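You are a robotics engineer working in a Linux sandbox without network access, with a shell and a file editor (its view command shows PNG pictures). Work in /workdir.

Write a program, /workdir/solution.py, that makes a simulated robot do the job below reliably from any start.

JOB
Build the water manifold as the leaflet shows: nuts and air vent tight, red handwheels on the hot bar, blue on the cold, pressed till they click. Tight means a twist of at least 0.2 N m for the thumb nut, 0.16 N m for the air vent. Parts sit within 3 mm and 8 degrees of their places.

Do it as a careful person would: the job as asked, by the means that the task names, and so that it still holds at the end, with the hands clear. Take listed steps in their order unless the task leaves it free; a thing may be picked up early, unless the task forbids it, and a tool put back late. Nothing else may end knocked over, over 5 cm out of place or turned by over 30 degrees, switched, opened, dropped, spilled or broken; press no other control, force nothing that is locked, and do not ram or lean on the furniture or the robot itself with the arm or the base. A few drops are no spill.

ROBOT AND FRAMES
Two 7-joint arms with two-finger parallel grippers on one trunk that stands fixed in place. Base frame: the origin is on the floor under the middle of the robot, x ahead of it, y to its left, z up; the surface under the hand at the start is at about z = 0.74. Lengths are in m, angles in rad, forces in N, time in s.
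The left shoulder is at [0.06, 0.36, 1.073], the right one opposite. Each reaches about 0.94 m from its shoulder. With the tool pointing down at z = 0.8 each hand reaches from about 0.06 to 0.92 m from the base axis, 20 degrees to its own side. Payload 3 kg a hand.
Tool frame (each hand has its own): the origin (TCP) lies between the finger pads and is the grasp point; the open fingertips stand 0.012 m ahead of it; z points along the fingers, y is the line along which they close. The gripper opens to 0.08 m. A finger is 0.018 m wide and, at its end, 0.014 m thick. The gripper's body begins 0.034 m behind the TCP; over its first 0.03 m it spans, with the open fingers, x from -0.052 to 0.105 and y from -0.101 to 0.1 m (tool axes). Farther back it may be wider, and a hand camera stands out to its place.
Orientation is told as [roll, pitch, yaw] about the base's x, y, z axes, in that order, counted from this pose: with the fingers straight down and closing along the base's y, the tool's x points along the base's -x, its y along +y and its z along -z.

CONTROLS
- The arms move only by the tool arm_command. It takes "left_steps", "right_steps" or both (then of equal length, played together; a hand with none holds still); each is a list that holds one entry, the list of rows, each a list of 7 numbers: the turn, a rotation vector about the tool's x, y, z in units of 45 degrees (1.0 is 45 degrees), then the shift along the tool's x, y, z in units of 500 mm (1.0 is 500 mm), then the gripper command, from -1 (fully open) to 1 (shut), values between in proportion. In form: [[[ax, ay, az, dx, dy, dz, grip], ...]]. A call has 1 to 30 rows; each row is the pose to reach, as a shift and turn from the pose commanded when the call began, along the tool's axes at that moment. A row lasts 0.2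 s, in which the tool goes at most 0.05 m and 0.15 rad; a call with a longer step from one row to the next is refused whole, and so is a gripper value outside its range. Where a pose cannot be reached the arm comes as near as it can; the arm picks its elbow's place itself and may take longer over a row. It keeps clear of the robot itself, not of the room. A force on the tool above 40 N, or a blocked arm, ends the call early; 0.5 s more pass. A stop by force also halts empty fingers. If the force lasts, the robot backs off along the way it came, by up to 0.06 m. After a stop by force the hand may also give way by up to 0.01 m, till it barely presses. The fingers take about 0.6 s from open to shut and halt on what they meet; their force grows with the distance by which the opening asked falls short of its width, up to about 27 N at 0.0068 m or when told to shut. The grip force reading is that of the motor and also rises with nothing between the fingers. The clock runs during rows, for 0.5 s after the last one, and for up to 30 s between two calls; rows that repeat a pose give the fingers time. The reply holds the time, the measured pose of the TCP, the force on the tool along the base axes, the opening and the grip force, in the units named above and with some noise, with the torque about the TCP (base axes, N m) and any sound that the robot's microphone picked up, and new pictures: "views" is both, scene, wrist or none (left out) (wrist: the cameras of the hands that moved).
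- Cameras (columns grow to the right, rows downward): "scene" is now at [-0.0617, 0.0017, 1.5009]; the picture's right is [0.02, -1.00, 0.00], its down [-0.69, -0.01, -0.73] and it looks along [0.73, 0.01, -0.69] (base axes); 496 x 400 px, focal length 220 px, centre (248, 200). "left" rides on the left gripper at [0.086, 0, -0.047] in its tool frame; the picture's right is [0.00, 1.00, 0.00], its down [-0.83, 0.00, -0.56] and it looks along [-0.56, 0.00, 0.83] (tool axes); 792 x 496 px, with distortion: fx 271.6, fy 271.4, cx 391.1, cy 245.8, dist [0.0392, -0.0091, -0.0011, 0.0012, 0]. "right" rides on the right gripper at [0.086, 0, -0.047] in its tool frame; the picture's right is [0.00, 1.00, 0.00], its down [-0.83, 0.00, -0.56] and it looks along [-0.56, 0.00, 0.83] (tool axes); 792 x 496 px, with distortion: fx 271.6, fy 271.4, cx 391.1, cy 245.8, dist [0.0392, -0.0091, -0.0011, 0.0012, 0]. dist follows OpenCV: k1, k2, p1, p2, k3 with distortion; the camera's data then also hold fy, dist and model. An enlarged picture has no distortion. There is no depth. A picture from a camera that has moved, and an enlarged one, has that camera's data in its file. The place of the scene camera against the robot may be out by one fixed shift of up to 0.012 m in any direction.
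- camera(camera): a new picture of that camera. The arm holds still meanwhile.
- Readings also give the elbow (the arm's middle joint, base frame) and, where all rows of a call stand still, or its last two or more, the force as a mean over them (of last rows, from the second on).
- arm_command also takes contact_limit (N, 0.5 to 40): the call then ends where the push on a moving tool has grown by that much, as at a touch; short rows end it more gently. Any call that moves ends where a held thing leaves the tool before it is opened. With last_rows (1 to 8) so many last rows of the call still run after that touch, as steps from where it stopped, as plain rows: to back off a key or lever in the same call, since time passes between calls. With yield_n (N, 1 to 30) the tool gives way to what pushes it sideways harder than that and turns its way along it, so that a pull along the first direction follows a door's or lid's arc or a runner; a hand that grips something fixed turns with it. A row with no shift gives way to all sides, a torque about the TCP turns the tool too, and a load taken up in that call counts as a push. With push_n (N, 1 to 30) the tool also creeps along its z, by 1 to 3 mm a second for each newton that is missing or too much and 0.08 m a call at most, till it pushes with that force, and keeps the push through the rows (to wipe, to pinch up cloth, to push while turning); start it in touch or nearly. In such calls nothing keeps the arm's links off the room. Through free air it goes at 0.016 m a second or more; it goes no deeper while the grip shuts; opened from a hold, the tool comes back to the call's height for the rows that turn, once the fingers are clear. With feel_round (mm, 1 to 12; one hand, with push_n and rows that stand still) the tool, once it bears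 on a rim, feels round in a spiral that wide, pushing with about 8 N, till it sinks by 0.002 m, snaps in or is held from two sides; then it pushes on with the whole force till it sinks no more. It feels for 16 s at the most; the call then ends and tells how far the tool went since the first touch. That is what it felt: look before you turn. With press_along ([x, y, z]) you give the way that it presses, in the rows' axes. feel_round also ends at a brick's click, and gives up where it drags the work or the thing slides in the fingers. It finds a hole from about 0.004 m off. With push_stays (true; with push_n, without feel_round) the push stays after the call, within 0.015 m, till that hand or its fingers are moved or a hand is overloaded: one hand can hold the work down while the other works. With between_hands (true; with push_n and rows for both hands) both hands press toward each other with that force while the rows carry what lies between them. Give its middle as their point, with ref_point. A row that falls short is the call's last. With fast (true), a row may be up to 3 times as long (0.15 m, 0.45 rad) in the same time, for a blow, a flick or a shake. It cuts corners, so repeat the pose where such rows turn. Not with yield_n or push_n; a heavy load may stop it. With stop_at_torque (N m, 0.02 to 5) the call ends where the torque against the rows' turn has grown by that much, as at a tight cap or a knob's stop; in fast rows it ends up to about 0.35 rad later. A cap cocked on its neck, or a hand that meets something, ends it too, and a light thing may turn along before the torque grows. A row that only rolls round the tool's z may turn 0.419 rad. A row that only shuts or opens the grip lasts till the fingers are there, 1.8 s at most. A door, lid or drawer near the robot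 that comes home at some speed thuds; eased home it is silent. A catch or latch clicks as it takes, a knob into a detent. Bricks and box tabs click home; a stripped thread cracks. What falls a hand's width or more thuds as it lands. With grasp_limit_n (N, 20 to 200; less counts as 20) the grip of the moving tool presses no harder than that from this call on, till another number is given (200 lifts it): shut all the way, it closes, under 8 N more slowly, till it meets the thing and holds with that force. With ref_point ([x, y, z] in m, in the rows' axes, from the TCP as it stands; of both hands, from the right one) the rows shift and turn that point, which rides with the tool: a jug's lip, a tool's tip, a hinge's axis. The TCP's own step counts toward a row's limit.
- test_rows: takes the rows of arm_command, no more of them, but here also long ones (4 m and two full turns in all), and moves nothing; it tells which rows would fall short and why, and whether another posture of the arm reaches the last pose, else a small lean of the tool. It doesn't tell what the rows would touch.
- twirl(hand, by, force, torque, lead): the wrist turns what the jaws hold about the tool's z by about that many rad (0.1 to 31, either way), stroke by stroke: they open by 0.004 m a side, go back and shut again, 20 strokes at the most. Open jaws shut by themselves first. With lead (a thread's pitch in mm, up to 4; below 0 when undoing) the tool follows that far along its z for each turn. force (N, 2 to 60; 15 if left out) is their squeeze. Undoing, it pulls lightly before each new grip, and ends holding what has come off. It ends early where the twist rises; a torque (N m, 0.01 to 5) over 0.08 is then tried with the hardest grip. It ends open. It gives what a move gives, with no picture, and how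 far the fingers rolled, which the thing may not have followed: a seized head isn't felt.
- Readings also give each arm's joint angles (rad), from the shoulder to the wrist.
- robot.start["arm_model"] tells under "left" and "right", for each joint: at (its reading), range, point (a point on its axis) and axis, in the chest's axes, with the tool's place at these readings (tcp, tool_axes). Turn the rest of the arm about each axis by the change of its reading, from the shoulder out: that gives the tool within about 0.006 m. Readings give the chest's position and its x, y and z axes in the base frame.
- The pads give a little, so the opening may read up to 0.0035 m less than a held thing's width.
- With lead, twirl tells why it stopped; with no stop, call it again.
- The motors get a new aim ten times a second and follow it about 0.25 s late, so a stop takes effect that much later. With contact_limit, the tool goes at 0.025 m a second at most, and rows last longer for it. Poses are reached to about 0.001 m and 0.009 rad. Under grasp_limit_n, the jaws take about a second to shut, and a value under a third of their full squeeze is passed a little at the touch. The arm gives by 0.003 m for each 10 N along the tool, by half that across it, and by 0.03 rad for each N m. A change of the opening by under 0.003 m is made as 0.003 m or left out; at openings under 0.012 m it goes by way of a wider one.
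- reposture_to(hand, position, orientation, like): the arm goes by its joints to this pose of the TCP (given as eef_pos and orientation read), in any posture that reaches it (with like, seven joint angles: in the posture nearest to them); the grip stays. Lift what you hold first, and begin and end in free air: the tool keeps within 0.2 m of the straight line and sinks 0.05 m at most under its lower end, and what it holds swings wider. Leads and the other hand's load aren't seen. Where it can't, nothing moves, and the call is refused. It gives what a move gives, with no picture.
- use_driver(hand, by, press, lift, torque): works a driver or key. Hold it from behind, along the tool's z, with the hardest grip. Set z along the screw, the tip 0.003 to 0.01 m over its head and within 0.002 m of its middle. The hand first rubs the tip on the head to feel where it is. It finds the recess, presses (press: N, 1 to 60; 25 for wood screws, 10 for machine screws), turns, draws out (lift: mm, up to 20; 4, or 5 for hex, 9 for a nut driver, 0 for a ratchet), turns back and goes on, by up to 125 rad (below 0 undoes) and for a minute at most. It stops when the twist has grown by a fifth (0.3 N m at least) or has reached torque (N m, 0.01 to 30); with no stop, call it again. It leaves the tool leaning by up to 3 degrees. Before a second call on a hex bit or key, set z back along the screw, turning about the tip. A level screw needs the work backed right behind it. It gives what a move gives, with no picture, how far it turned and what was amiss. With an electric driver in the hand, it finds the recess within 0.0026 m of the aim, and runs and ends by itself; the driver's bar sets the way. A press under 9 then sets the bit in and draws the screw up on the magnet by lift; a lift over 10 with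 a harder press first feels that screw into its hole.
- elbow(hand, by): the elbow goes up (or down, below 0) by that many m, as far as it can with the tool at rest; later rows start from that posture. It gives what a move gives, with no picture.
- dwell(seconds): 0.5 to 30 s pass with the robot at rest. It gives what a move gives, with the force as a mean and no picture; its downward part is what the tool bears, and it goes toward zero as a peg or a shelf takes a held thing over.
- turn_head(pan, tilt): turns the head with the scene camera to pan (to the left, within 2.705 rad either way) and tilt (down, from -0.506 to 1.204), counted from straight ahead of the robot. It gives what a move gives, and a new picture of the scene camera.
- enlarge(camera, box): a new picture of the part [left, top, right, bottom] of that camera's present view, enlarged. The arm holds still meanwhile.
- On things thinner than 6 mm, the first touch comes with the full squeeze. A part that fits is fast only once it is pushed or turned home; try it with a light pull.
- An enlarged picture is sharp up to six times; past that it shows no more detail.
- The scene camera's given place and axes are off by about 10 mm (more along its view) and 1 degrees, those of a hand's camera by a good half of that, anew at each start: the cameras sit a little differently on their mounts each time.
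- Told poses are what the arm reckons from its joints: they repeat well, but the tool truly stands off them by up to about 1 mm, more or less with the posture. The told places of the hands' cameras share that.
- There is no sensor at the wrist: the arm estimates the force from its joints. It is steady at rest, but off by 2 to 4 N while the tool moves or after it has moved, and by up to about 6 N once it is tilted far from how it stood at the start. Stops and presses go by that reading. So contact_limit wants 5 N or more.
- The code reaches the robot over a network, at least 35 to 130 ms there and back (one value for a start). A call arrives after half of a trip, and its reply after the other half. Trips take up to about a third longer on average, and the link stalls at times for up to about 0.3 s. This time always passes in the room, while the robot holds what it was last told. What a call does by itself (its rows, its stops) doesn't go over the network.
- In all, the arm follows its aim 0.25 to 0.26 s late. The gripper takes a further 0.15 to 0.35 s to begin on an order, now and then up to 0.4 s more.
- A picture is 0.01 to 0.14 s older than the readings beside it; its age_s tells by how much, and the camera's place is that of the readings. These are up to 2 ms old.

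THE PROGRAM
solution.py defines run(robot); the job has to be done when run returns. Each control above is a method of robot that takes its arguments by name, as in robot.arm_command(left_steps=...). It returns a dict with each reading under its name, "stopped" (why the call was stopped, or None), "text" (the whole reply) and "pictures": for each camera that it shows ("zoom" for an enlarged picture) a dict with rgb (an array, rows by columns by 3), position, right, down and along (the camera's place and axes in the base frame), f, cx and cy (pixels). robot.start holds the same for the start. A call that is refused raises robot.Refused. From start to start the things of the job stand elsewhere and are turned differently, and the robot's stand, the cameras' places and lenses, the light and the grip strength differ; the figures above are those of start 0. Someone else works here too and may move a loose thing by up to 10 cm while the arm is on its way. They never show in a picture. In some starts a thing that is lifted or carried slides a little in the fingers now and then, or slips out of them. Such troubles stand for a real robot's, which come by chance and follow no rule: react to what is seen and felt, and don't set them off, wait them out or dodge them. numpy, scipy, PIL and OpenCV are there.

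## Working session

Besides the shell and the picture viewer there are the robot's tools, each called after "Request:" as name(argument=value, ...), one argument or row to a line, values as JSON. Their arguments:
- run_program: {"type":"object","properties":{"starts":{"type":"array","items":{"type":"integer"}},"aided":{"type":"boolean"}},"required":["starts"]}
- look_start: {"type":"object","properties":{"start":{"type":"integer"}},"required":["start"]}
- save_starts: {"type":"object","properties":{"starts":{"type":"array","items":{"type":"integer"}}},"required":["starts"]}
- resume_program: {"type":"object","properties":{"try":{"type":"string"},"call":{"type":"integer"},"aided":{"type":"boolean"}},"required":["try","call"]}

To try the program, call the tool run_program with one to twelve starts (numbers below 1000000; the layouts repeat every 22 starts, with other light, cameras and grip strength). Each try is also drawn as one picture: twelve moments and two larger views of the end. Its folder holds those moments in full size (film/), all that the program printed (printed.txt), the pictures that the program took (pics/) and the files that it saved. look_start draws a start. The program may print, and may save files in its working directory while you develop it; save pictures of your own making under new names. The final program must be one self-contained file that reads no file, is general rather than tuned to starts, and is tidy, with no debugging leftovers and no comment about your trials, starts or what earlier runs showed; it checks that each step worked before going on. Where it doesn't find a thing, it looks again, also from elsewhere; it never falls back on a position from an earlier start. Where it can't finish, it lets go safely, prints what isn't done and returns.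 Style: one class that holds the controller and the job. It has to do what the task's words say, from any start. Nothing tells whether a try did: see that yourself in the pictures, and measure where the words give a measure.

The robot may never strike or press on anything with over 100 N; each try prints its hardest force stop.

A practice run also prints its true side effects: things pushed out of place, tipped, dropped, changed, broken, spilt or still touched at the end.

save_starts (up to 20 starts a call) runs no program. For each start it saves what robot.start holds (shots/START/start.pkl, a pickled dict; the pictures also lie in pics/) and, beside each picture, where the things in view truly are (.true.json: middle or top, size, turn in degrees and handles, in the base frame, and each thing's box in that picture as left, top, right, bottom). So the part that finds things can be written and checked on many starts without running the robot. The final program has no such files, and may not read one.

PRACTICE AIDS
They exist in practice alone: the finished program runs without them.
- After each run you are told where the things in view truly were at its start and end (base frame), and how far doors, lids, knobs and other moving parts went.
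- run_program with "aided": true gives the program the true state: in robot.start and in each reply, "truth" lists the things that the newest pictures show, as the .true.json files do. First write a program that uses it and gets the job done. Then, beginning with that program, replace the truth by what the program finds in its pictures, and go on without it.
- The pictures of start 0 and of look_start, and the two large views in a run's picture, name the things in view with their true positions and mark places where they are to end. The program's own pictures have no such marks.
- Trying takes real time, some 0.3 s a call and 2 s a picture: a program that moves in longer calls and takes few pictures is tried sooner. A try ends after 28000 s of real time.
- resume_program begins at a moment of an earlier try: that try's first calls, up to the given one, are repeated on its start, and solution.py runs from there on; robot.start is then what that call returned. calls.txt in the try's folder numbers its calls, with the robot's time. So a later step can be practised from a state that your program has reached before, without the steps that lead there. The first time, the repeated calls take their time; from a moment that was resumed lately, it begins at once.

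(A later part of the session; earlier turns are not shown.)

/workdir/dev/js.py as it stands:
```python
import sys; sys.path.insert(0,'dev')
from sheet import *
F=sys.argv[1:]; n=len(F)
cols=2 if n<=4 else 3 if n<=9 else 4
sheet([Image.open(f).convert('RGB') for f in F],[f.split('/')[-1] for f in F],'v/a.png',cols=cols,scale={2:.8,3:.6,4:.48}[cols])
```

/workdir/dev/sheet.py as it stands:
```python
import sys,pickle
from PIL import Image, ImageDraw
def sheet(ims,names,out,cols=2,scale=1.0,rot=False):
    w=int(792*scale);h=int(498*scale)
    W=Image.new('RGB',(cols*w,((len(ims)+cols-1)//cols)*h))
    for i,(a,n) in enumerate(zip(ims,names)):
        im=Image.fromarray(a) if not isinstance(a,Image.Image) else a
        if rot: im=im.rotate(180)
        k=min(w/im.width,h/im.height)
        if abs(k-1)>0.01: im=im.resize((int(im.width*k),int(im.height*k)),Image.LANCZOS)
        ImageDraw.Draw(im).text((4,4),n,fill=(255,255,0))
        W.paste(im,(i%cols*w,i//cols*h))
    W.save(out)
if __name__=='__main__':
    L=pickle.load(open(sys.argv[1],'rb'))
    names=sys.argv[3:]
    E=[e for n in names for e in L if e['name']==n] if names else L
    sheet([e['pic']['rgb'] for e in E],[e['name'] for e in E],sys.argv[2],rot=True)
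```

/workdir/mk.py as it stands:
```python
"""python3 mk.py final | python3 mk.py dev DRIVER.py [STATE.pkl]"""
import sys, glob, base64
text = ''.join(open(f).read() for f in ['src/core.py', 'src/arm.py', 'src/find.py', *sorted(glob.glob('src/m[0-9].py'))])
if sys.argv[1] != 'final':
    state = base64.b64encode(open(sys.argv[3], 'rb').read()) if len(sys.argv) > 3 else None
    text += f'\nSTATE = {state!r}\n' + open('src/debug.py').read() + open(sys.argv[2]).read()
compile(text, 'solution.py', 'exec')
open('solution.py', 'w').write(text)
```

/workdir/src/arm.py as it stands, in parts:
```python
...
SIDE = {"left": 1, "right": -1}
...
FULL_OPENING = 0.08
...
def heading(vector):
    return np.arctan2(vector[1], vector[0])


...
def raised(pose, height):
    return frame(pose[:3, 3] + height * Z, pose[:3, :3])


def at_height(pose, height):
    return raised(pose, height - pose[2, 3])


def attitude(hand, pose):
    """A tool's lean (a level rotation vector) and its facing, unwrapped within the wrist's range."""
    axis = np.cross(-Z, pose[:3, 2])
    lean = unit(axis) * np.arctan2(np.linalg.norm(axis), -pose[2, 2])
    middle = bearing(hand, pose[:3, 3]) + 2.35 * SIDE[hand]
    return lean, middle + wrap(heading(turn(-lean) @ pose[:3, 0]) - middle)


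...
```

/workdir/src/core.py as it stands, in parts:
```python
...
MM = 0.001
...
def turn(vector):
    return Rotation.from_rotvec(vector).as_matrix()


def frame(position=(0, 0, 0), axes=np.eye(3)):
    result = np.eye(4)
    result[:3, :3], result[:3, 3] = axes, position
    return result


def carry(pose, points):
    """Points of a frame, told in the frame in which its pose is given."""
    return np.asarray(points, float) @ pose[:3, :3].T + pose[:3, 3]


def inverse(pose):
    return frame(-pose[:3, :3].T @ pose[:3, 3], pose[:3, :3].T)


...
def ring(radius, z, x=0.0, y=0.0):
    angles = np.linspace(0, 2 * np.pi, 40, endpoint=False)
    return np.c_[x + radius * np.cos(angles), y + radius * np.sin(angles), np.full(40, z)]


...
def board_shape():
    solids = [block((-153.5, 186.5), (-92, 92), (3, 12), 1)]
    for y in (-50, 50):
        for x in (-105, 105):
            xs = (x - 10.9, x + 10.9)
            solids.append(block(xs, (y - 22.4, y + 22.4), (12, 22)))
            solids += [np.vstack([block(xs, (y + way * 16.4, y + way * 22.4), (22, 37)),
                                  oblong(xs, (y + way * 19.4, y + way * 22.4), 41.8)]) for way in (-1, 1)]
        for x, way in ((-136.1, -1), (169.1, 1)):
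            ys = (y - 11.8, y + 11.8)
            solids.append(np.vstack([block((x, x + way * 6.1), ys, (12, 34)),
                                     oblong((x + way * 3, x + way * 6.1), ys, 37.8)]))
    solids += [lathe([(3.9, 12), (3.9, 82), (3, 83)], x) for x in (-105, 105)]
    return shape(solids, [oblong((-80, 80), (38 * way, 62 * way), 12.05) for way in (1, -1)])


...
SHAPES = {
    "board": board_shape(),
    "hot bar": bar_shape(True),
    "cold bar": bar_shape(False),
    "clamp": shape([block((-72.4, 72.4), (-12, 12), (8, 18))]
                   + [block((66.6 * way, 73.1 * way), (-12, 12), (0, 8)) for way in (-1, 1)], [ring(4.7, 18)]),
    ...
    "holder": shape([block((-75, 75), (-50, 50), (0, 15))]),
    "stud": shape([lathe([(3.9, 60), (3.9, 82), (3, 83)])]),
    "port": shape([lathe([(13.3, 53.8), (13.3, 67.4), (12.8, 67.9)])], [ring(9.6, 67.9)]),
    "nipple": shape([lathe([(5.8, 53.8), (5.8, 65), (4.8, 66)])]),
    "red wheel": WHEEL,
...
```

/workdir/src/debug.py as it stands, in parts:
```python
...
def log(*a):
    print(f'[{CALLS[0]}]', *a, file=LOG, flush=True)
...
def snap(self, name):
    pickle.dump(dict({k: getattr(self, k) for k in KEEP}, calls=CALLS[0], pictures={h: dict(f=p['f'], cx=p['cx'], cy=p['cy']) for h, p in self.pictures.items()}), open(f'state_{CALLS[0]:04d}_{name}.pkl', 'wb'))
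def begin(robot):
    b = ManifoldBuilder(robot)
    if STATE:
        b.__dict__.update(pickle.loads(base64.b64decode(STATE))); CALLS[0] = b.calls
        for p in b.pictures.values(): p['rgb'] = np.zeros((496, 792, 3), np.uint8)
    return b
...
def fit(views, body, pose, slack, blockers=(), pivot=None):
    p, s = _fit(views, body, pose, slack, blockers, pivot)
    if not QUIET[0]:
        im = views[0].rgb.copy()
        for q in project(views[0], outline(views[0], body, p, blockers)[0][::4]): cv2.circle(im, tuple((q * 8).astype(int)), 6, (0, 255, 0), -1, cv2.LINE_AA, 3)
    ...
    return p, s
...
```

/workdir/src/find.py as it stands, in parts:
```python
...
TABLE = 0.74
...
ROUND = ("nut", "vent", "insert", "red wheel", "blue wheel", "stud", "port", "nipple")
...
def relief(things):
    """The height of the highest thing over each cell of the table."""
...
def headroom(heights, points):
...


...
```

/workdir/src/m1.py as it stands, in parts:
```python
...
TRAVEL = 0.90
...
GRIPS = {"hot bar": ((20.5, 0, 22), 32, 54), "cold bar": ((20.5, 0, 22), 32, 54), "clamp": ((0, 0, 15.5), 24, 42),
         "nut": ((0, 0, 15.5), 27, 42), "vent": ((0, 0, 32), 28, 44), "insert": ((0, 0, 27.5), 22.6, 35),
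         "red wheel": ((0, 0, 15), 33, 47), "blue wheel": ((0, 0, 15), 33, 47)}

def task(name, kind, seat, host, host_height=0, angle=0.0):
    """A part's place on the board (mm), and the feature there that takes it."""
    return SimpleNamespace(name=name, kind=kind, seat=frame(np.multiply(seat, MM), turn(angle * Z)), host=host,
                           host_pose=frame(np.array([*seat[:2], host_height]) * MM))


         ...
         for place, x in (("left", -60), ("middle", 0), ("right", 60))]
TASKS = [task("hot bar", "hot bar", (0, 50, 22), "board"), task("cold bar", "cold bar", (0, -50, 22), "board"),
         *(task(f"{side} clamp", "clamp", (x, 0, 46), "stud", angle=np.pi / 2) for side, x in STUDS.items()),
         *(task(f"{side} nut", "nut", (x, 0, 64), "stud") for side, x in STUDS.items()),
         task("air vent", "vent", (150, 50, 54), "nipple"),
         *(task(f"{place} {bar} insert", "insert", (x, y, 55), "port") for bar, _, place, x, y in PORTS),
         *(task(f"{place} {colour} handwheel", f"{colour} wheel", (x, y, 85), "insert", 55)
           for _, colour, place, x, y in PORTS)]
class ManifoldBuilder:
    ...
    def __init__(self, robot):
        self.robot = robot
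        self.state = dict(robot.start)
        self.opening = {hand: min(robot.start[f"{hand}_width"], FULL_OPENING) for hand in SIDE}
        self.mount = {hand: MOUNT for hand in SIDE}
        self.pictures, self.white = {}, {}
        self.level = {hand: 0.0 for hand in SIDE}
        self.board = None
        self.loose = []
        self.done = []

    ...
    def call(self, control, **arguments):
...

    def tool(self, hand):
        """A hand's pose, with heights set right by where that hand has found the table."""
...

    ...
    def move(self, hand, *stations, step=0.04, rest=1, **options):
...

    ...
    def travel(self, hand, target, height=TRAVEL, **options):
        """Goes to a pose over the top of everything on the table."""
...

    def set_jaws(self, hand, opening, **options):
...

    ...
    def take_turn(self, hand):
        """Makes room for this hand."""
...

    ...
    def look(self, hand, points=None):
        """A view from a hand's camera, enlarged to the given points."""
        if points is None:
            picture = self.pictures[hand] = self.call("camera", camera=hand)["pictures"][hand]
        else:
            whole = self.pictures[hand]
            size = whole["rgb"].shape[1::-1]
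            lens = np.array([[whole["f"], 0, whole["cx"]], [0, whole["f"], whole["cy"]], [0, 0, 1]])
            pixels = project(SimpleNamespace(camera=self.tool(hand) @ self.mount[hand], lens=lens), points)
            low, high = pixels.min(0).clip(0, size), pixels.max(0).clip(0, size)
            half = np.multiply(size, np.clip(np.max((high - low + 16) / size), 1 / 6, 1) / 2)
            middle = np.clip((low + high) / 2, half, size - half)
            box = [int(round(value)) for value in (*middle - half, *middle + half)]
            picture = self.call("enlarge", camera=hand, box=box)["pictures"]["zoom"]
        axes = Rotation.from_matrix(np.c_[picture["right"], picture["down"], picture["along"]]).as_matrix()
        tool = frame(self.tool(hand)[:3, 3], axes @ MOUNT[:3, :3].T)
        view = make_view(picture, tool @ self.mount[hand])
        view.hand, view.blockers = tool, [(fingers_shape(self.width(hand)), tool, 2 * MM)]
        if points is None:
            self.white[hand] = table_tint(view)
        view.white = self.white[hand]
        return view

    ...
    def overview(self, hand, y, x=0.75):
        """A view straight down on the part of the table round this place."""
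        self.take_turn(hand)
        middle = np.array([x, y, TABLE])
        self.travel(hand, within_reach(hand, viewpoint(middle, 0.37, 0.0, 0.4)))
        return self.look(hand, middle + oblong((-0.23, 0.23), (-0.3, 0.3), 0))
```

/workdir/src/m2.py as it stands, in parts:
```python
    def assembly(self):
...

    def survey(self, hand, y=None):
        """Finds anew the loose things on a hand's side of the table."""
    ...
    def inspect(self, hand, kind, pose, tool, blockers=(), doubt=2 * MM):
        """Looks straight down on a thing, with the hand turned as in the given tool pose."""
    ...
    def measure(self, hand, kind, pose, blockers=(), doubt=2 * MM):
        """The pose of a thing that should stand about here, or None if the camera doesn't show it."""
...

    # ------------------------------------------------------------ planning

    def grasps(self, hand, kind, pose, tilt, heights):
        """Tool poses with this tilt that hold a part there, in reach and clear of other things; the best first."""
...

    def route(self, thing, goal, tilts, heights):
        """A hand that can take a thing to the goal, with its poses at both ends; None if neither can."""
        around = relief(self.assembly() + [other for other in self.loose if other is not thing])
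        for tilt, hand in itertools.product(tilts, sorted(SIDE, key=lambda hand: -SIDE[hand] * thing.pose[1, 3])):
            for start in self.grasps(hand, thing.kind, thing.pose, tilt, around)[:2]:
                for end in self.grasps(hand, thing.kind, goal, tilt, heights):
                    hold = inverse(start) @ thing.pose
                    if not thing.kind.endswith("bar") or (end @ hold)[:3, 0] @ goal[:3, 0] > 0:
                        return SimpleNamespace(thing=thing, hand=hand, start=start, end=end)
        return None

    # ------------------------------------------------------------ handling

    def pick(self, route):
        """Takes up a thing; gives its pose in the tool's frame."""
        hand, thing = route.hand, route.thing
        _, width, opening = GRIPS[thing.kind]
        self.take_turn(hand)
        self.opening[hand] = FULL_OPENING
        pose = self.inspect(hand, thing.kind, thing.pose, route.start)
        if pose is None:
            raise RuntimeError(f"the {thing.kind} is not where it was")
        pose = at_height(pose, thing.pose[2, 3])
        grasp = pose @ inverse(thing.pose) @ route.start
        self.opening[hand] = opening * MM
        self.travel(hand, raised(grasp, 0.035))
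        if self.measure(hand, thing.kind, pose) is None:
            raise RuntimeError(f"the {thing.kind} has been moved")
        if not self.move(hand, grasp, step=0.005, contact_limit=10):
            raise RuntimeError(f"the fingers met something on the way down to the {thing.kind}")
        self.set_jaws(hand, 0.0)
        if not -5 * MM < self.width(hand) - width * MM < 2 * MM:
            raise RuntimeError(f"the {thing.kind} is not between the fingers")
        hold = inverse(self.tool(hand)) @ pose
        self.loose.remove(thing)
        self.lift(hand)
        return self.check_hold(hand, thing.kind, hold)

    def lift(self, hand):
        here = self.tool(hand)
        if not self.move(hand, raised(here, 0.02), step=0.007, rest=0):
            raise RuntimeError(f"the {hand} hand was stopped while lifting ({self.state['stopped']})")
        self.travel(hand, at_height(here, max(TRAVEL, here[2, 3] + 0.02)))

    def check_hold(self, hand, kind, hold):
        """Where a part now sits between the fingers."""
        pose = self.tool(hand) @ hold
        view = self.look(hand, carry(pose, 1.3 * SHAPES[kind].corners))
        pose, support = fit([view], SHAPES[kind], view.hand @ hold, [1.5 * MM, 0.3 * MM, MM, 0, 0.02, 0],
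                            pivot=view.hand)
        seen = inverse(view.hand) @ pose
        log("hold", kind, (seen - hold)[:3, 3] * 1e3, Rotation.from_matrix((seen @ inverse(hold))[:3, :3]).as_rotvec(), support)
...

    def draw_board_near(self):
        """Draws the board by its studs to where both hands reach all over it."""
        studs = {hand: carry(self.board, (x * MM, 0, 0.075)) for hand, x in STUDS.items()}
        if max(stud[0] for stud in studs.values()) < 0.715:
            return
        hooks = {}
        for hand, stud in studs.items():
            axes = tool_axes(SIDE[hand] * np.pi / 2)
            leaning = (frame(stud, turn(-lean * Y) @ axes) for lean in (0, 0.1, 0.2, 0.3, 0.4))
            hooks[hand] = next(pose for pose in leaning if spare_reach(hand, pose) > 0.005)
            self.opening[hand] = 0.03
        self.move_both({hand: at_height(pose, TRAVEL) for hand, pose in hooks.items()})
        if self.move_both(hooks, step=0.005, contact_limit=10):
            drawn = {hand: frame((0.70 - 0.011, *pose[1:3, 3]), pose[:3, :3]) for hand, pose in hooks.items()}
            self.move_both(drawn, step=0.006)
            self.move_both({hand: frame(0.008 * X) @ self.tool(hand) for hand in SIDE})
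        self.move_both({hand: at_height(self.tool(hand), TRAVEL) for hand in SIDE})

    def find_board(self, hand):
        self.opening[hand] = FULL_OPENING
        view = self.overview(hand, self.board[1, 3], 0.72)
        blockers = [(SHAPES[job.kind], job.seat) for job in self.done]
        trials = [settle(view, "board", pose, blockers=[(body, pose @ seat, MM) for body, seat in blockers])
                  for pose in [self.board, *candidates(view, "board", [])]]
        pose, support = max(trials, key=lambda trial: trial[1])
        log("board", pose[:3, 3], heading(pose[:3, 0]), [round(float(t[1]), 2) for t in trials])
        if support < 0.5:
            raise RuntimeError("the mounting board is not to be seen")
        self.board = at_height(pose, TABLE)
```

```bash
cd /workdir && cat > dev/lg.sh <<'E'
#!/bin/bash
# lg.sh RUN FROM TO
awk -v a=${2:-0} -v b=${3:-99999} '{n=substr($1,2,length($1)-2)+0; if(n>=a&&n<=b) print}' runs/$1*/log.txt | sed -e 's/arm_command/ac/' -e 's/ {}//' -e 's/ T \[[^]]*\]//' -e 's/ | *$//' | cut -c1-${W:-250}
E
chmod +x dev/lg.sh; dev/lg.sh 013 56 200
```

```text
[56] ac left pos [0.7035 0.0787 0.9903] w 0.0303 g 0.0 F [0.5, -0.2, 0.4]
[57]   settle board [0.7046 0.0633 0.7399] d [ 0.94 -0.31 -0.12] yaw -1.5554 sup 0.88
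[58] ac left pos [0.7715 0.2825 0.9287] w 0.0796 g 0.0 F [0.3, -0.5, -1.1]
[59]   settle hot bar [0.7515 0.2898 0.7398] d [-0.41  0.34  0.01] yaw 0.1003 sup 0.88
[60] ac left pos [0.7726 0.2919 0.797 ] w 0.0536 g 0.1 F [-1.2, 0.9, -0.4]
[61]   settle hot bar [0.7513 0.2899 0.7398] d [-0.23  0.05  0.03] yaw 0.0997 sup 0.81
[62] ac left {'contact_limit': 10} pos [0.7719 0.2919 0.7616] w 0.0536 g 0.1 F [1.8, 0.6, 0.3]
[63] ac left pos [0.7719 0.2918 0.7615] w 0.032 g 37.9 F [2.7, 0.9, 0.6]
[64] ac left pos [0.7711 0.2924 0.7809] w 0.032 g 38.3 F [0.7, 0.7, -6.4]
[65] ac left pos [0.7723 0.2911 0.9004] w 0.032 g 37.4 F [0.9, 0.6, -6.6]
[66] hold hot bar [ 0.7409  0.0777 -0.2246] [-0.      0.0039 -0.    ] 0.88167155
[67] dwell right {'seconds': 1} pos [ 0.5606 -0.5004  1.0003] w 0.0801 g 0.2 F [0.2, 1.3, -0.9]
[68] ac left pos [0.7548 0.0442 0.8249] w 0.032 g 38.1 F [0.6, 0.5, -3.4]
[69] hold hot bar [ 0.7099  0.0655 -0.2297] [0.     0.0034 0.    ] 0.8820346
[70]   settle board [0.7045 0.0631 0.7395] d [ 0.79 -0.51 -0.45] yaw -1.5541 sup 0.93
[71] ac left pos [0.755  0.0434 0.8257] w 0.032 g 37.8 F [1.7, 0.9, -5.8]
[72] ac left {'contact_limit': 10} pos [0.755  0.0433 0.7855] w 0.032 g 38.3 F [0.7, -1.4, -4.0] | stopped in row 23 (left hand): the force on the tool changed by as much as was asked; the commanded pose now lies on the row's line, as far along as th
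[73] ac left pos [0.755  0.0433 0.7855] w 0.0541 g 0.1 F [1.2, -1.0, 0.2]
[74] ac left pos [0.7547 0.0436 0.8048] w 0.0541 g 0.1 F [2.0, 1.5, -1.3]
[75] ac left pos [0.7547 0.0434 0.9006] w 0.0541 g 0.1 F [0.6, 0.2, -0.6]
[76]   settle hot bar [0.755  0.0639 0.7627] d [ 1.3  -0.42  0.73] yaw -1.5538 sup 0.75
[77] ac left pos [0.5616 0.501  0.999 ] w 0.0541 g 0.2 F [0.8, -1.7, -0.2]
[78] ac right pos [0.7037 0.043  0.9903] w 0.0801 g 0.0 F [-0.3, 0.3, -0.5]
[79]   settle board [0.704  0.0635 0.74  ] d [ 0.35 -0.17  0.03] yaw -1.5559 sup 0.79
[80] ac right pos [ 0.8121 -0.1808  0.9294] w 0.0801 g 0.1 F [-0.2, 0.6, -1.9]
[81]   settle cold bar [ 0.8046 -0.1715  0.7398] d [-0.51 -0.27 -0.12] yaw -0.038 sup 0.71
[82] ac right pos [ 0.8249 -0.1718  0.7975] w 0.0541 g 0.1 F [0.5, 0.0, -1.8]
[83]   settle cold bar [ 0.8045 -0.1719  0.7398] d [-0.1  -0.43 -0.07] yaw -0.0361 sup 0.83
[84] ac right {'contact_limit': 10} pos [ 0.8251 -0.1728  0.7616] w 0.0541 g 0.1 F [1.3, 1.4, -0.4]
[85] ac right pos [ 0.825  -0.1727  0.7614] w 0.032 g 37.9 F [1.1, 0.4, 1.4]
[86] ac right pos [ 0.8249 -0.1729  0.7817] w 0.032 g 38.3 F [0.2, 0.5, -6.1]
[87] ac right pos [ 0.8255 -0.173   0.8997] w 0.032 g 38.2 F [-0.8, 0.4, -6.5]
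[88] hold cold bar [-0.3168  0.3229 -0.0996] [-0.     -0.0046  0.    ] 0.7402543
[89] dwell right {'seconds': 1} pos [ 0.8255 -0.1725  0.8996] w 0.032 g 37.2 F [-0.7, 0.5, -6.8]
[90] ac right pos [0.6549 0.042  0.8261] w 0.032 g 38.1 F [0.5, 0.9, -6.4]
[91] hold cold bar [-0.4347  0.4292  0.2582] [-0.    -0.003 -0.   ] 0.6515894
[92]   settle board [0.7039 0.0631 0.7396] d [ 0.27 -0.58 -0.42] yaw -1.5559 sup 0.85
[93] ac right pos [0.6542 0.0427 0.8263] w 0.032 g 37.9 F [0.7, 1.2, -6.2]
[94] ac right {'contact_limit': 10} pos [0.6542 0.0423 0.7857] w 0.032 g 37.9 F [-0.1, 0.5, -5.7] | stopped in row 24 (right hand): the force on the tool changed by as much as was asked; the commanded pose now lies on the row's line, as far along as 
[95] ac right pos [0.6542 0.0423 0.7857] w 0.0541 g 0.0 F [0.1, 0.2, -0.9]
[96] ac right pos [0.6537 0.0423 0.8051] w 0.0541 g 0.0 F [0.4, 0.3, -1.9]
[97] ac right pos [0.6544 0.0429 0.8999] w 0.0541 g 0.0 F [0.5, 1.0, -0.6]
[98]   settle cold bar [0.6543 0.0633 0.7627] d [0.66 0.35 0.73] yaw -1.5574 sup 0.75
[99] ac right pos [ 0.5586 -0.5002  1.0031] w 0.0541 g 0.1 F [0.1, 0.9, -1.0]
[100] ac left pos [0.7086 0.4443 0.8997] w 0.0801 g 0.0 F [0.2, 0.2, 0.1]
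[101]   settle clamp [0.7095 0.4647 0.7397] d [ 0.36  0.05 -0.09] yaw 1.541 sup 0.95
[102] ac left pos [0.7097 0.4646 0.7907] w 0.042 g 0.1 F [0.4, -2.3, -0.5]
[103]   settle clamp [0.7094 0.4648 0.7393] d [-0.11  0.05 -0.53] yaw 1.5411 sup 0.88
[104] ac left {'contact_limit': 10} pos [0.7092 0.4645 0.7551] w 0.042 g 0.1 F [0.5, -1.3, 0.2]
[105] ac left pos [0.7091 0.4645 0.7551] w 0.0236 g 37.6 F [0.7, -1.2, 0.2]
[106] ac left pos [0.7091 0.4643 0.7754] w 0.0236 g 37.8 F [-0.4, 1.7, -1.9]
[107] ac left pos [0.709  0.4655 0.9001] w 0.0236 g 38.1 F [1.0, -0.1, -1.0]
[108] hold clamp [-0.4818 -0.353   0.4536] [ 0.     -0.0018  0.    ] 0.86511695
[109] dwell right {'seconds': 1} pos [ 0.5588 -0.4994  1.0027] w 0.0541 g 0.1 F [0.9, 0.4, -0.7]
[110] ac left pos [0.6233 0.1676 0.9267] w 0.0236 g 37.2 F [0.1, 1.4, -0.3]
[111]   settle stud [0.7032 0.1682 0.7403] d [ 0.98 -0.4   0.34] yaw -1.5566 sup 1.0
[112] ac left pos [0.7031 0.1685 0.8431] w 0.0236 g 38.2 F [1.8, -0.3, -0.9]
[113] hold clamp [ 0.2882 -0.3219  0.2347] [-0.     -0.0053  0.    ] 0.9024013
[114]   settle stud [0.7022 0.1686 0.74  ] d [0. 0. 0.] yaw -1.5566 sup 0.0
[115] ac left pos [0.7042 0.1677 0.8435] w 0.0236 g 38.1 F [0.8, -0.4, -1.6]
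[116] ac left {'contact_limit': 10} pos [0.7033 0.1678 0.8031] w 0.0236 g 38.0 F [0.6, -0.1, -0.5] | stopped in row 24 (left hand): the force on the tool changed by as much as was asked; the commanded pose now lies on the row's line, as far along as 
[117] ac left pos [0.7027 0.1687 0.8031] w 0.0417 g 0.0 F [0.4, -1.0, 0.3]
[118] ac left pos [0.7026 0.1689 0.823 ] w 0.0417 g 0.0 F [0.9, 0.1, -1.5]
[119] ac left pos [0.7026 0.1687 0.9002] w 0.0417 g 0.1 F [0.7, 1.6, 0.6]
[120]   settle clamp [0.7021 0.168  0.7869] d [-0.11 -0.65  0.91] yaw 0.0175 sup 0.94
[121] ac left pos [0.6348 0.437  0.8984] w 0.0796 g 0.1 F [1.5, -0.7, -1.7]
[122]   settle clamp [0.6322 0.4576 0.7398] d [ 0.21  0.51 -0.1 ] yaw 1.7277 sup 0.96
[123] ac left pos [0.632  0.4577 0.7908] w 0.0417 g 0.1 F [1.6, 0.6, 0.8]
[124]   settle clamp [0.6318 0.4576 0.7399] d [-0.39 -0.01  0.  ] yaw 1.7374 sup 0.02
```

```bash
cd /workdir
python3 - <<'E'
s=open('src/core.py').read()
s=s.replace('''[(13.3, 53.8), (13.3, 67.4), (12.8, 67.9)])], [ring(9.6, 67.9)]''','''[(13.3, 56), (13.3, 69.5), (12.8, 70)])], [ring(9.6, 70)]''')
s=s.replace('[(5.8, 53.8), (5.8, 65), (4.8, 66)]','[(5.8, 56), (5.8, 67), (4.8, 68)]').replace('[(3.9, 60), (3.9, 82), (3, 83)]','[(3.9, 66), (3.9, 83), (3, 84)]').replace('[(3.9, 12), (3.9, 82), (3, 83)]','[(3.9, 12), (3.9, 83), (3, 84)]')
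open('src/core.py','w').write(s)
s=open('src/m1.py').read()
s=s.replace('50, 22), "board"','50, 24), "board"').replace('(x, 0, 46)','(x, 0, 48)').replace('(x, 0, 64)','(x, 0, 66)').replace('(150, 50, 54)','(150, 50, 56)').replace('(x, y, 55)','(x, y, 57)').replace('(x, y, 85), "insert", 55','(x, y, 87), "insert", 57')
s=s.replace('''        self.board = None
''','''        self.held = {hand: None for hand in SIDE}
        self.board = None
''')
s=s.replace('''        if points is None:
            self.white''','''        if self.held[hand]:
            view.blockers.append((SHAPES[self.held[hand].kind], tool @ self.held[hand].pose, MM))
        if points is None:
            self.white''')
s=s.replace('''        middle = np.array([x, y, TABLE])
''','''        if not self.held[hand]:
            self.opening[hand] = FULL_OPENING
        middle = np.array([x, y, TABLE])
''')
s=s.replace("host_pose=frame(np.array([*seat[:2], host_height]) * MM))","host_pose=frame(np.array([*seat[:2], host_height]) * MM * (host != \"board\")))")
open('src/m1.py','w').write(s)
s=open('src/m2.py').read()
a=s.index('    # ------------------------------------------------------------ planning'); b=s.index('    def draw_board_near'); c=s.index('    def find_board')
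draw=s[b:c]; findb=s[c:].replace("        self.opening[hand] = FULL_OPENING\n","")
plan=s[a:s.index('    def route')]
open('src/m2.py','w').write(s[:a]+findb+'\n'+plan+'''    def route(self, thing, goal, tilts, heights):
        """A hand that can take a thing to the goal, with its poses at both ends; None if neither can."""
        around = relief(self.assembly() + [other for other in self.loose if other is not thing])
        for tilt, hand in itertools.product(tilts, sorted(SIDE, key=lambda hand: -SIDE[hand] * thing.pose[1, 3])):
            for start in self.grasps(hand, thing.kind, thing.pose, tilt, around)[:2]:
                for end in self.grasps(hand, thing.kind, goal, tilt, heights):
                    if not thing.kind.endswith("bar") or (end @ inverse(start) @ thing.pose)[:3, 0] @ goal[:3, 0] > 0:
                        return SimpleNamespace(thing=thing, hand=hand, start=start, end=end)
        return None

    def free_spots(self, kind, heights, near):
        """Poses on the table with room for a part, nearest first."""
        places = [np.array([x, y, TABLE]) for x in np.arange(0.6, 0.84, 0.02) for y in np.arange(-0.4, 0.5, 0.02)]
        low, high = SHAPES[kind].corners.min(0) - 0.02, SHAPES[kind].corners.max(0) + 0.02
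        ground = np.array([(x, y, 0) for x in np.arange(low[0], high[0], 0.006) for y in np.arange(low[1], high[1], 0.006)])
        for place in sorted(places, key=lambda place: np.linalg.norm(place - near)):
            for angle in (0,) if kind in ROUND else (0, np.pi / 2, np.pi, -np.pi / 2):
                spot = frame(place, turn(angle * Z))
                area = carry(spot, ground)
                if headroom(heights, area) > -MM and 0.55 < area[:, 0].min() and area[:, 0].max() < 0.96:
                    yield spot

    def plan(self, job):
        """The route of a part to its seat, or else to a spot on the table from which there is one."""
        seat, heights = self.board @ job.seat, relief(self.assembly() + self.loose)
        things = sorted((thing for thing in self.loose if thing.kind == job.kind),
                        key=lambda thing: np.linalg.norm(thing.pose[:2, 3] - (0.06, thing.pose[1, 3].clip(-0.36, 0.36))))
        if not things:
            raise RuntimeError(f"no {job.kind} is to be seen")
        for thing in things:
            route = self.route(thing, seat, SEAT_TILTS[job.kind], heights)
            if route:
                return route, None
        for thing in things:
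            for spot in itertools.islice(self.free_spots(job.kind, heights, (seat + thing.pose)[:3, 3] / 2), 150):
                if self.route(SimpleNamespace(kind=job.kind, pose=spot), seat, SEAT_TILTS[job.kind], heights):
                    route = self.route(thing, spot, TILTS, heights)
                    if route:
                        return route, spot
        raise RuntimeError(f"no hand can bring a {job.kind} to its place")
''')
open('src/m3.py','w').write('''
    # ------------------------------------------------------------ handling

    def pick(self, route):
        hand, thing = route.hand, route.thing
        _, width, opening = GRIPS[thing.kind]
        self.take_turn(hand)
        self.opening[hand] = FULL_OPENING
        pose = self.inspect(hand, thing.kind, thing.pose, route.start)
        if pose is None:
            raise RuntimeError(f"the {thing.kind} is not where it was")
        pose = at_height(pose, thing.pose[2, 3])
        grasp = pose @ inverse(thing.pose) @ route.start
        self.opening[hand] = opening * MM
        self.travel(hand, raised(grasp, 0.035))
        if self.measure(hand, thing.kind, pose) is None:
            raise RuntimeError(f"the {thing.kind} has been moved")
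        if not self.move(hand, grasp, step=0.005, contact_limit=10):
            raise RuntimeError(f"the fingers met something on the way down to the {thing.kind}")
        self.set_jaws(hand, 0.0)
        if not -5 * MM < self.width(hand) - width * MM < 2 * MM:
            raise RuntimeError(f"the {thing.kind} is not between the fingers")
        hold = inverse(self.tool(hand)) @ pose
        hold[1, 3] = 0
        self.held[hand] = SimpleNamespace(kind=thing.kind, pose=hold)
        self.loose = [other for other in self.loose if other is not thing]
        self.check_hold(hand)
        self.lift(hand)

    def lift(self, hand):
        here = self.tool(hand)
        if not self.move(hand, raised(here, 0.02), step=0.007, rest=0):
            raise RuntimeError(f"the {hand} hand was stopped while lifting ({self.state['stopped']})")
        self.travel(hand, at_height(here, max(TRAVEL, here[2, 3] + 0.02)))

    def check_hold(self, hand):
        """Looks where the part now sits between the fingers."""
        kind, hold = self.held[hand].kind, self.held[hand].pose
        view = self.look(hand, carry(self.tool(hand) @ hold, 1.3 * SHAPES[kind].corners))
        view.blockers.pop()
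        pose, support = fit([view], SHAPES[kind], view.hand @ hold, [1.5 * MM, 0.3 * MM, MM, 0, 0.02, 0],
                            pivot=view.hand)
        seen = inverse(view.hand) @ pose
        log("hold", kind, ((seen - hold)[:3, 3] * 1e3).round(2), Rotation.from_matrix((seen @ inverse(hold))[:3, :3]).as_rotvec()[1].round(3), round(float(support), 2))

    def aim(self, hand, goal, planned):
        """The tool pose, turned about as planned, that puts the held part at the goal."""
        held = self.held[hand]
        angle = heading(planned[:3, 1]) - heading((goal @ inverse(held.pose))[:3, 1])
        if held.kind not in ROUND:
            angle = np.pi * np.round(angle / np.pi)
        return goal @ frame(axes=turn(angle * Z)) @ inverse(held.pose)

    def line_up(self, hand, target):
        for _ in range(3):
            if np.linalg.norm((self.tool(hand) - target)[:2, 3]) > 0.4 * MM:
                self.move(hand, target)

    def lower(self, hand, target, limit=10):
        """Comes down till something bears the load; gives the height left over the target."""
        self.move(hand, raised(target, -0.004), step=0.002, rest=0, contact_limit=limit)
        return self.tool(hand)[2, 3] - target[2, 3]

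    def release(self, hand):
        self.set_jaws(hand, GRIPS[self.held[hand].kind][2] * MM)
        self.held[hand] = None
        self.lift(hand)

    def set_down(self, hand, spot, planned):
        kind = self.held[hand].kind
        self.travel(hand, raised(self.aim(hand, spot, planned), 0.02))
        self.check_hold(hand)
        self.lower(hand, self.aim(hand, spot, planned), 6)
        self.release(hand)
        self.loose.append(SimpleNamespace(kind=kind, pose=spot))

'''+draw+'''    # ------------------------------------------------------------ fitting

    def fetch(self, job):
        """Takes up a part for this task in a grip that suits its seat."""
        self.survey("left" if job.kind in ("hot bar", "clamp", "insert") else "right")
        for _ in range(3):
            route, spot = self.plan(job)
            log("route", job.name, route.hand, route.thing.pose[:3, 3], attitude(route.hand, route.start), attitude(route.hand, route.end), None if spot is None else spot[:3, 3])
            self.pick(route)
            if spot is None:
                return route
            self.set_down(route.hand, spot, route.end)
        raise RuntimeError(f"the {job.kind} could not be brought within reach")

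    def bring(self, job, route):
        """Holds the part just over its seat; gives the tool pose at which it would be home."""
        hand, host = route.hand, self.board @ job.host_pose
        blockers = [(SHAPES[thing.kind], thing.pose, MM) for thing in self.assembly()[1:]]
        if job.host == "board":
            self.travel(hand, raised(route.end, 0.042))
            seen = self.measure(hand, "board", host, blockers)
        else:
            seen = self.inspect(hand, job.host, host, route.end)
        if seen is None:
            raise RuntimeError(f"the {job.host} is not where it was")
        goal = at_height(seen, host[2, 3]) @ inverse(job.host_pose) @ job.seat
        self.travel(hand, raised(self.aim(hand, goal, route.end), ENTRY[job.kind] * MM + 0.008))
        self.check_hold(hand)
        home = self.aim(hand, goal, route.end)
        self.line_up(hand, raised(home, ENTRY[job.kind] * MM + 0.005))
        return home
''')
s=open('src/m1.py').read()
s=s.replace('''

def task(''','''# How far over its seat a part first touches what takes it (mm), and the tilts of the hand that do there.
ENTRY = {"hot bar": 18, "cold bar": 18, "clamp": 36, "nut": 18, "vent": 12, "insert": 13,
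         "red wheel": 12, "blue wheel": 12}
TILTS = (0, 0.15, 0.3, 0.4, 0.5, 0.6, 0.7)
SEAT_TILTS = {"hot bar": TILTS[:2], "cold bar": TILTS[:2], "clamp": TILTS[:3], "nut": TILTS[:1], "vent": TILTS[:1],
              "insert": TILTS[:6], "red wheel": TILTS[:6], "blue wheel": TILTS[:6]}


def task(''',1)
open('src/m1.py','w').write(s)
s=open('src/debug.py').read()
s=s.replace("calls=CALLS[0],","calls=CALLS[0], held=self.held,").replace("        for p in b.pictures","        b.done = [j for j in TASKS if j.name in [d.name for d in b.done]]\n        for p in b.pictures")
open('src/debug.py','w').write(s)
E
cat > dev/d_nut.py <<'E'
def run(robot):
    b = begin(robot)
    for job in TASKS[3:5]:
        r = b.fetch(job); h = r.hand
        home = b.bring(job, r)
        snap(b, 'over')
        print(job.name, 'left', round(b.lower(h, home) * 1e3, 1))
        if job.kind == 'nut':
            b.check_hold(h)
            for i in range(4):
                rep = b.call('twirl', hand=h, by=31, force=15, torque=0.3, lead=1.25)
                print([l for l in rep['text'].splitlines() if not l.startswith(('left', 'right', 'chest', 'head'))], b.tool(h)[:3, 3])
                b.check_hold(h)
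        b.release(h); b.done.append(job)
        b.measure(h, job.kind, b.board @ job.seat)
        snap(b, job.name.replace(' ', '_'))
E
ls runs/013_start2/state*; python3 mk.py dev dev/d_nut.py runs/013_start2/state_0120*; tail -n 6 runs/013_start2/calls.txt
```

```text
runs/013_start2/state_0076_hot_bar.pkl
runs/013_start2/state_0098_cold_bar.pkl
runs/013_start2/state_0120_left_clamp.pkl
119 189.8 s arm_command
120 189.9 s enlarge
121 193.7 s arm_command
122 193.8 s enlarge
123 195.4 s arm_command
124 195.5 s enlarge
```

Request:
resume_program(
  try="013_start2",
  call=120,
)

```text
start 2: the program crashed; ended at 199 s after 6 calls; force stops 0; side effects: none; picture: runs/014_start2/film.png
truly, at the start (base frame, m): manifold mounting board middle [0.794, 0.047, 0.782], turned -89.0 degrees; hot manifold bar middle [0.769, 0.282, 0.763], turned 6.0 degrees; valve insert middle [0.804, 0.47, 0.763], turned -91.0 degrees; valve insert middle [0.803, 0.42, 0.763], turned -91.0 degrees; valve insert middle [0.803, 0.37, 0.763], turned -91.0 degrees; cold manifold bar middle [0.821, -0.182, 0.763], turned -2.0 degrees; valve insert middle [0.854, 0.47, 0.763], turned -91.0 degrees; valve insert middle [0.853, 0.42, 0.763], turned -91.0 degrees; valve insert middle [0.853, 0.37, 0.763], turned -91.0 degrees; clamp bar middle [0.71, 0.465, 0.749], turned -2.0 degrees; clamp bar middle [0.632, 0.457, 0.749], turned 9.0 degrees; red handwheel middle [0.813, -0.264, 0.748], turned -98.0 degrees; red handwheel middle [0.759, -0.331, 0.748], turned -92.0 degrees; red handwheel middle [0.876, -0.265, 0.748], turned -101.0 degrees; blue handwheel middle [0.754, -0.249, 0.748], turned -75.0 degrees; blue handwheel middle [0.829, -0.328, 0.748], turned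 -78.0 degrees
truly, at the end (base frame, m): manifold mounting board middle [0.705, 0.047, 0.782], turned -89.0 degrees; hot manifold bar middle [0.746, 0.047, 0.787], turned -89.0 degrees; valve insert middle [0.804, 0.47, 0.763], turned -91.0 degrees; valve insert middle [0.803, 0.42, 0.763], turned -91.0 degrees; valve insert middle [0.803, 0.37, 0.763], turned -91.0 degrees; cold manifold bar middle [0.645, 0.046, 0.787], turned -89.0 degrees; valve insert middle [0.854, 0.47, 0.763], turned -91.0 degrees; valve insert middle [0.853, 0.42, 0.763], turned -91.0 degrees; valve insert middle [0.853, 0.37, 0.763], turned -91.0 degrees; clamp bar middle [0.702, 0.168, 0.797], turned -89.0 degrees; clamp bar middle [0.681, 0.442, 0.749], turned 10.0 degrees; red handwheel middle [0.813, -0.264, 0.748], turned -98.0 degrees; red handwheel middle [0.759, -0.331, 0.748], turned -92.0 degrees; red handwheel middle [0.876, -0.265, 0.748], turned -101.0 degrees; blue handwheel middle [0.754, -0.249, 0.748], turned -75.0 degrees; blue handwheel middle [0.829, -0.328, 0.748], turned -78.0 degrees
Traceback (most recent call last):
  File "solution.py", line 1085, in run
    r = b.fetch(job); h = r.hand
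  File "solution.py", line 1010, in fetch
    self.pick(route)
    ~~~~~~~~~^^^^^^^
  File "solution.py", line 924, in pick
    raise RuntimeError(f"the {thing.kind} has been moved")
RuntimeError: the clamp has been moved
```

```bash
cd /workdir && W=330 dev/lg.sh 014 121 400 | grep -v "ac .* pos" 
```

```text
[122]   spotted [('holder', 0.829, 0.421), ('clamp', 0.632, 0.458), ('insert', 0.853, 0.371), ('insert', 0.803, 0.371), ('insert', 0.853, 0.421), ('insert', 0.803, 0.421), ('insert', 0.854, 0.471), ('insert', 0.803, 0.471)]
[122] route right clamp left [0.632  0.4578 0.7399] (array([ 0., -0.,  0.]), np.float64(1.729076964791223)) (array([ 0., -0.,  0.]), np.float64(0.014227467881188671)) None
[124]   settle clamp [0.6323 0.4578 0.7399] d [ 0.34 -0.02 -0.02] yaw 1.7277 sup 0.94
[126]   settle clamp [0.632  0.4572 0.7399] d [-0.32 -0.58  0.01] yaw 1.7431 sup 0.02
```

```bash
cd /workdir
cat > src/m4.py <<'E'

    def install(self, job):
        route = self.fetch(job)
        home = self.bring(job, route)
        self.seat(job, route.hand, home)
        self.done.append(job)

    def seat(self, job, hand, home):
        left = self.lower(hand, home)
        log("left", job.name, round(left * 1e3, 1))
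        self.release(hand)

    def recover(self):
        """Gets both hands up and empty after a step has gone wrong."""
        for hand in SIDE:
            if not self.held[hand] and self.width(hand) < 0.03:
                self.set_jaws(hand, 0.03)
            elif not self.held[hand]:
                self.set_jaws(hand, min(self.width(hand) + 0.008, FULL_OPENING))
            self.lift(hand)

    def attempt(self, job):
        for _ in range(5):
            try:
                return self.install(job)
            except RuntimeError as trouble:
                print(f"{job.name}: {trouble}")
                self.recover()
        raise RuntimeError(f"the {job.name} could not be fitted")
E
cat > dev/d_nut.py <<'E'
def run(robot):
    b = begin(robot)
    b.attempt(TASKS[3]); snap(b, 'clamps')
    for job in TASKS[4:5]:
        r = b.fetch(job); h = r.hand
        home = b.bring(job, r)
        snap(b, 'over')
        print(job.name, 'left', round(b.lower(h, home) * 1e3, 1))
        b.check_hold(h)
        for i in range(4):
            rep = b.call('twirl', hand=h, by=31, force=15, torque=0.3, lead=1.25)
            print([l for l in rep['text'].splitlines() if not l.startswith(('left', 'right', 'chest', 'head'))], b.tool(h)[:3, 3])
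            b.check_hold(h)
        b.release(h); b.done.append(job)
        b.measure(h, job.kind, b.board @ job.seat)
        snap(b, job.name.replace(' ', '_'))
E
python3 mk.py dev dev/d_nut.py runs/013_start2/state_0120*
```

```text
(no output)
```

Request:
resume_program(
  try="013_start2",
  call=120,
)

```text
start 2: the program ran to its end; ended at 565 s after 78 calls; force stops 0; side effects: none; picture: runs/015_start2/film.png
truly, at the start (base frame, m): manifold mounting board middle [0.794, 0.047, 0.782], turned -89.0 degrees; hot manifold bar middle [0.769, 0.282, 0.763], turned 6.0 degrees; valve insert middle [0.804, 0.47, 0.763], turned -91.0 degrees; valve insert middle [0.803, 0.42, 0.763], turned -91.0 degrees; valve insert middle [0.803, 0.37, 0.763], turned -91.0 degrees; cold manifold bar middle [0.821, -0.182, 0.763], turned -2.0 degrees; valve insert middle [0.854, 0.47, 0.763], turned -91.0 degrees; valve insert middle [0.853, 0.42, 0.763], turned -91.0 degrees; valve insert middle [0.853, 0.37, 0.763], turned -91.0 degrees; clamp bar middle [0.71, 0.465, 0.749], turned -2.0 degrees; clamp bar middle [0.632, 0.457, 0.749], turned 9.0 degrees; red handwheel middle [0.813, -0.264, 0.748], turned -98.0 degrees; red handwheel middle [0.759, -0.331, 0.748], turned -92.0 degrees; red handwheel middle [0.876, -0.265, 0.748], turned -101.0 degrees; blue handwheel middle [0.754, -0.249, 0.748], turned -75.0 degrees; blue handwheel middle [0.829, -0.328, 0.748], turned -78.0 degrees
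truly, at the end (base frame, m): manifold mounting board middle [0.704, 0.047, 0.782], turned -89.0 degrees; hot manifold bar middle [0.745, 0.047, 0.787], turned -89.0 degrees; valve insert middle [0.803, 0.37, 0.763], turned -91.0 degrees; cold manifold bar middle [0.645, 0.046, 0.787], turned -89.0 degrees; clamp bar middle [0.702, 0.168, 0.797], turned -89.0 degrees; clamp bar middle [0.706, -0.042, 0.797], turned -89.0 degrees; red handwheel middle [0.813, -0.264, 0.748], turned -98.0 degrees; red handwheel middle [0.759, -0.331, 0.748], turned -92.0 degrees; red handwheel middle [0.876, -0.265, 0.748], turned -101.0 degrees; blue handwheel middle [0.754, -0.249, 0.748], turned -75.0 degrees; blue handwheel middle [0.829, -0.328, 0.748], turned -78.0 degrees; blue handwheel middle [0.704, -0.425, 0.748], turned -103.0 degrees; thumb nut middle [0.703, 0.168, 0.813], turned 30.0 degrees; thumb nut middle [0.694, -0.296, 0.747], turned -64.0 degrees; air vent middle [0.704, -0.366, 0.764], turned -102.0 degrees; valve holder middle [0.828, 0.42, 0.748], turned -91.0 degrees
right clamp: the clamp has been moved
left nut left 7.4
['time_s: 364.2', 'fingers rolled: 16.581', 'strokes: 6'] [0.7027 0.1679 0.827 ]
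['time_s: 427.5', 'fingers rolled: 15.708', 'strokes: 6'] [0.7025 0.168  0.8238]
['time_s: 492.3', 'fingers rolled: 11.362', 'strokes: 6'] [0.7026 0.1678 0.8238]
['time_s: 561.3', 'fingers rolled: 13.09', 'strokes: 7', 'stopped: the twist at the wrist rose to the torque asked for'] [0.7023 0.1681 0.8245]
```

```bash
cd /workdir && W=230 dev/lg.sh 015 127 400 | grep -v "ac [a-z]* pos" 
```

```text
[134]   spotted [('holder', 0.829, 0.421), ('clamp', 0.681, 0.442), ('insert', 0.853, 0.37), ('insert', 0.803, 0.371), ('insert', 0.853, 0.421), ('insert', 0.803, 0.421), ('insert', 0.854, 0.471), ('insert', 0.803, 0.471)]
[134] route right clamp left [0.6808 0.4422 0.7399] (array([ 0., -0.,  0.]), np.float64(1.747529312440924)) (array([ 0., -0.,  0.]), np.float64(0.014227467881188671)) None
[136]   settle clamp [0.6811 0.4429 0.7397] d [ 0.33  0.69 -0.16] yaw 1.7438 sup 0.98
[138]   settle clamp [0.6812 0.442  0.7396] d [ 0.11 -0.84 -0.24] yaw 1.7446 sup 0.8
[139] ac left {'contact_limit': 10} pos [0.6812 0.4429 0.7559] w 0.0417 g 0.0 F [1.4, -0.5, -0.9]
[141] hold clamp [-0.15  0.09  0.02] -0.004 0.87
[145]   settle stud [ 0.7057 -0.0419  0.7403] d [ 0.58 -0.56  0.25] yaw -1.5566 sup 1.0
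[147] hold clamp [-0.19  0.09 -0.01] -0.004 0.91
[148] ac left {'contact_limit': 10} pos [ 0.7064 -0.0421  0.8038] w 0.0236 g 38.2 F [1.4, 2.6, 4.7]
[148] left right clamp -0.3
[154]   spotted [('red wheel', 0.813, -0.264), ('red wheel', 0.759, -0.33), ('red wheel', 0.876, -0.265), ('blue wheel', 0.829, -0.327), ('blue wheel', 0.754, -0.249), ('blue wheel', 0.704, -0.424), ('vent', 0.704, -0.365), ('nut'
[154] route left nut right [ 0.618  -0.2127  0.7399] (array([ 0., -0.,  0.]), np.float64(0.25808875239548223)) (array([ 0., -0.,  0.]), np.float64(-4.167940532457115)) [ 0.64 -0.16  0.74]
[156]   settle nut [ 0.6177 -0.213   0.7401] d [-0.22 -0.26  0.13] yaw 0.0 sup 0.97
[158]   settle nut [ 0.618  -0.213   0.7404] d [ 0.3  -0.03  0.52] yaw 0.0 sup 0.94
[159] ac right {'contact_limit': 10} pos [ 0.6173 -0.213   0.7557] w 0.042 g 0.1 F [1.3, 1.0, -1.1]
[161] hold nut [-0.74 -0.05  0.32] -0.023 0.93
[166] hold nut [-1.14 -0.05  0.55] -0.025 0.92
[167] ac right {'contact_limit': 6} pos [ 0.6406 -0.1604  0.7558] w 0.0258 g 38.1 F [0.2, 0.6, -0.3] | stopped in row 12 (right hand): the force on the tool changed by as much as was asked; the commanded pose now lies on the row's
[170] route left nut left [ 0.64 -0.16  0.74] (array([ 0., -0.,  0.]), np.float64(-1.030906707156717)) (array([ 0., -0.,  0.]), np.float64(0.01037272938364353)) None
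[173]   settle nut [ 0.6408 -0.1599  0.7402] d [0.81 0.1  0.21] yaw 0.0 sup 0.9
[175]   settle nut [ 0.6406 -0.1604  0.74  ] d [-0.21 -0.52  0.01] yaw 0.0 sup 0.99
[176] ac left {'contact_limit': 10} pos [ 0.641  -0.1591  0.756 ] w 0.0417 g 0.1 F [0.3, -0.3, 1.0]
[178] hold nut [-0.16  0.21  0.16] -0.013 0.99
[182]   settle stud [0.7032 0.1681 0.7403] d [ 0.99 -0.51  0.26] yaw -1.5566 sup 1.0
[184] hold nut [-0.97  0.13  0.67] -0.022 0.93
[185] ac left {'contact_limit': 10} pos [0.7021 0.1682 0.8295] w 0.0258 g 38.0 F [-0.1, 0.6, 0.4] | stopped in row 13 (left hand): the force on the tool changed by as much as was asked; the commanded pose now lies on the row's lin
[186] hold nut [-0.96  0.12  0.71] -0.02 0.98
[187] twirl left {'hand': 'left', 'by': 31, 'force': 15, 'torque': 0.3, 'lead': 1.25} pos [0.7027 0.1679 0.827 ] w 0.0408 g 0.2 F [1.1, -0.8, -0.9] | fingers rolled: 16.581 strokes: 6
[188] hold nut [-0.52  0.14  1.01] -0.003 0.97
[189] twirl left {'hand': 'left', 'by': 31, 'force': 15, 'torque': 0.3, 'lead': 1.25} pos [0.7025 0.168  0.8238] w 0.0408 g 0.1 F [0.2, 0.0, 2.0] | fingers rolled: 15.708 strokes: 6
[190] hold nut [-0.13  0.16  0.94] -0.001 0.93
[191] twirl left {'hand': 'left', 'by': 31, 'force': 15, 'torque': 0.3, 'lead': 1.25} pos [0.7026 0.1678 0.8238] w 0.0406 g 0.2 F [1.7, 2.7, -0.3] | fingers rolled: 11.362 strokes: 6
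[192] hold nut [-0.47  0.12  2.07] -0.016 0.92
[193] twirl left {'hand': 'left', 'by': 31, 'force': 15, 'torque': 0.3, 'lead': 1.25} pos [0.7023 0.1681 0.8245] w 0.0406 g 0.0 F [-0.4, 0.5, -0.8] | fingers rolled: 13.09 strokes: 7 stopped: the twist at the wrist rose to the tor
[194] hold nut [0.47 0.11 2.25] 0.005 0.9
[198]   settle nut [0.703  0.1679 0.8062] d [ 0.85 -0.7   0.24] yaw -1.5566 sup 0.93
```

```bash
cd /workdir; grep twirl runs/015_start2/log.txt | cut -c90-; python3 dev/js.py runs/015_start2/fit_{0182,0184,0186,0188,0190,0192,0194,0198,0161}*
```

```text
 [0.7027 0.1679 0.827 ] w 0.0408 g 0.2 F [1.1, -0.8, -0.9] T [0.01, 0.16, -0.02] | fingers rolled: 16.581 strokes: 6
 [0.7025 0.168  0.8238] w 0.0408 g 0.1 F [0.2, 0.0, 2.0] T [0.05, 0.15, 0.06] | fingers rolled: 15.708 strokes: 6
 [0.7026 0.1678 0.8238] w 0.0406 g 0.2 F [1.7, 2.7, -0.3] T [-0.18, 0.32, 0.05] | fingers rolled: 11.362 strokes: 6
 [0.7023 0.1681 0.8245] w 0.0406 g 0.0 F [-0.4, 0.5, -0.8] T [0.01, -0.02, 0.01] | fingers rolled: 13.09 strokes: 7 stopped: the twist at the wrist rose to the torque asked for
```

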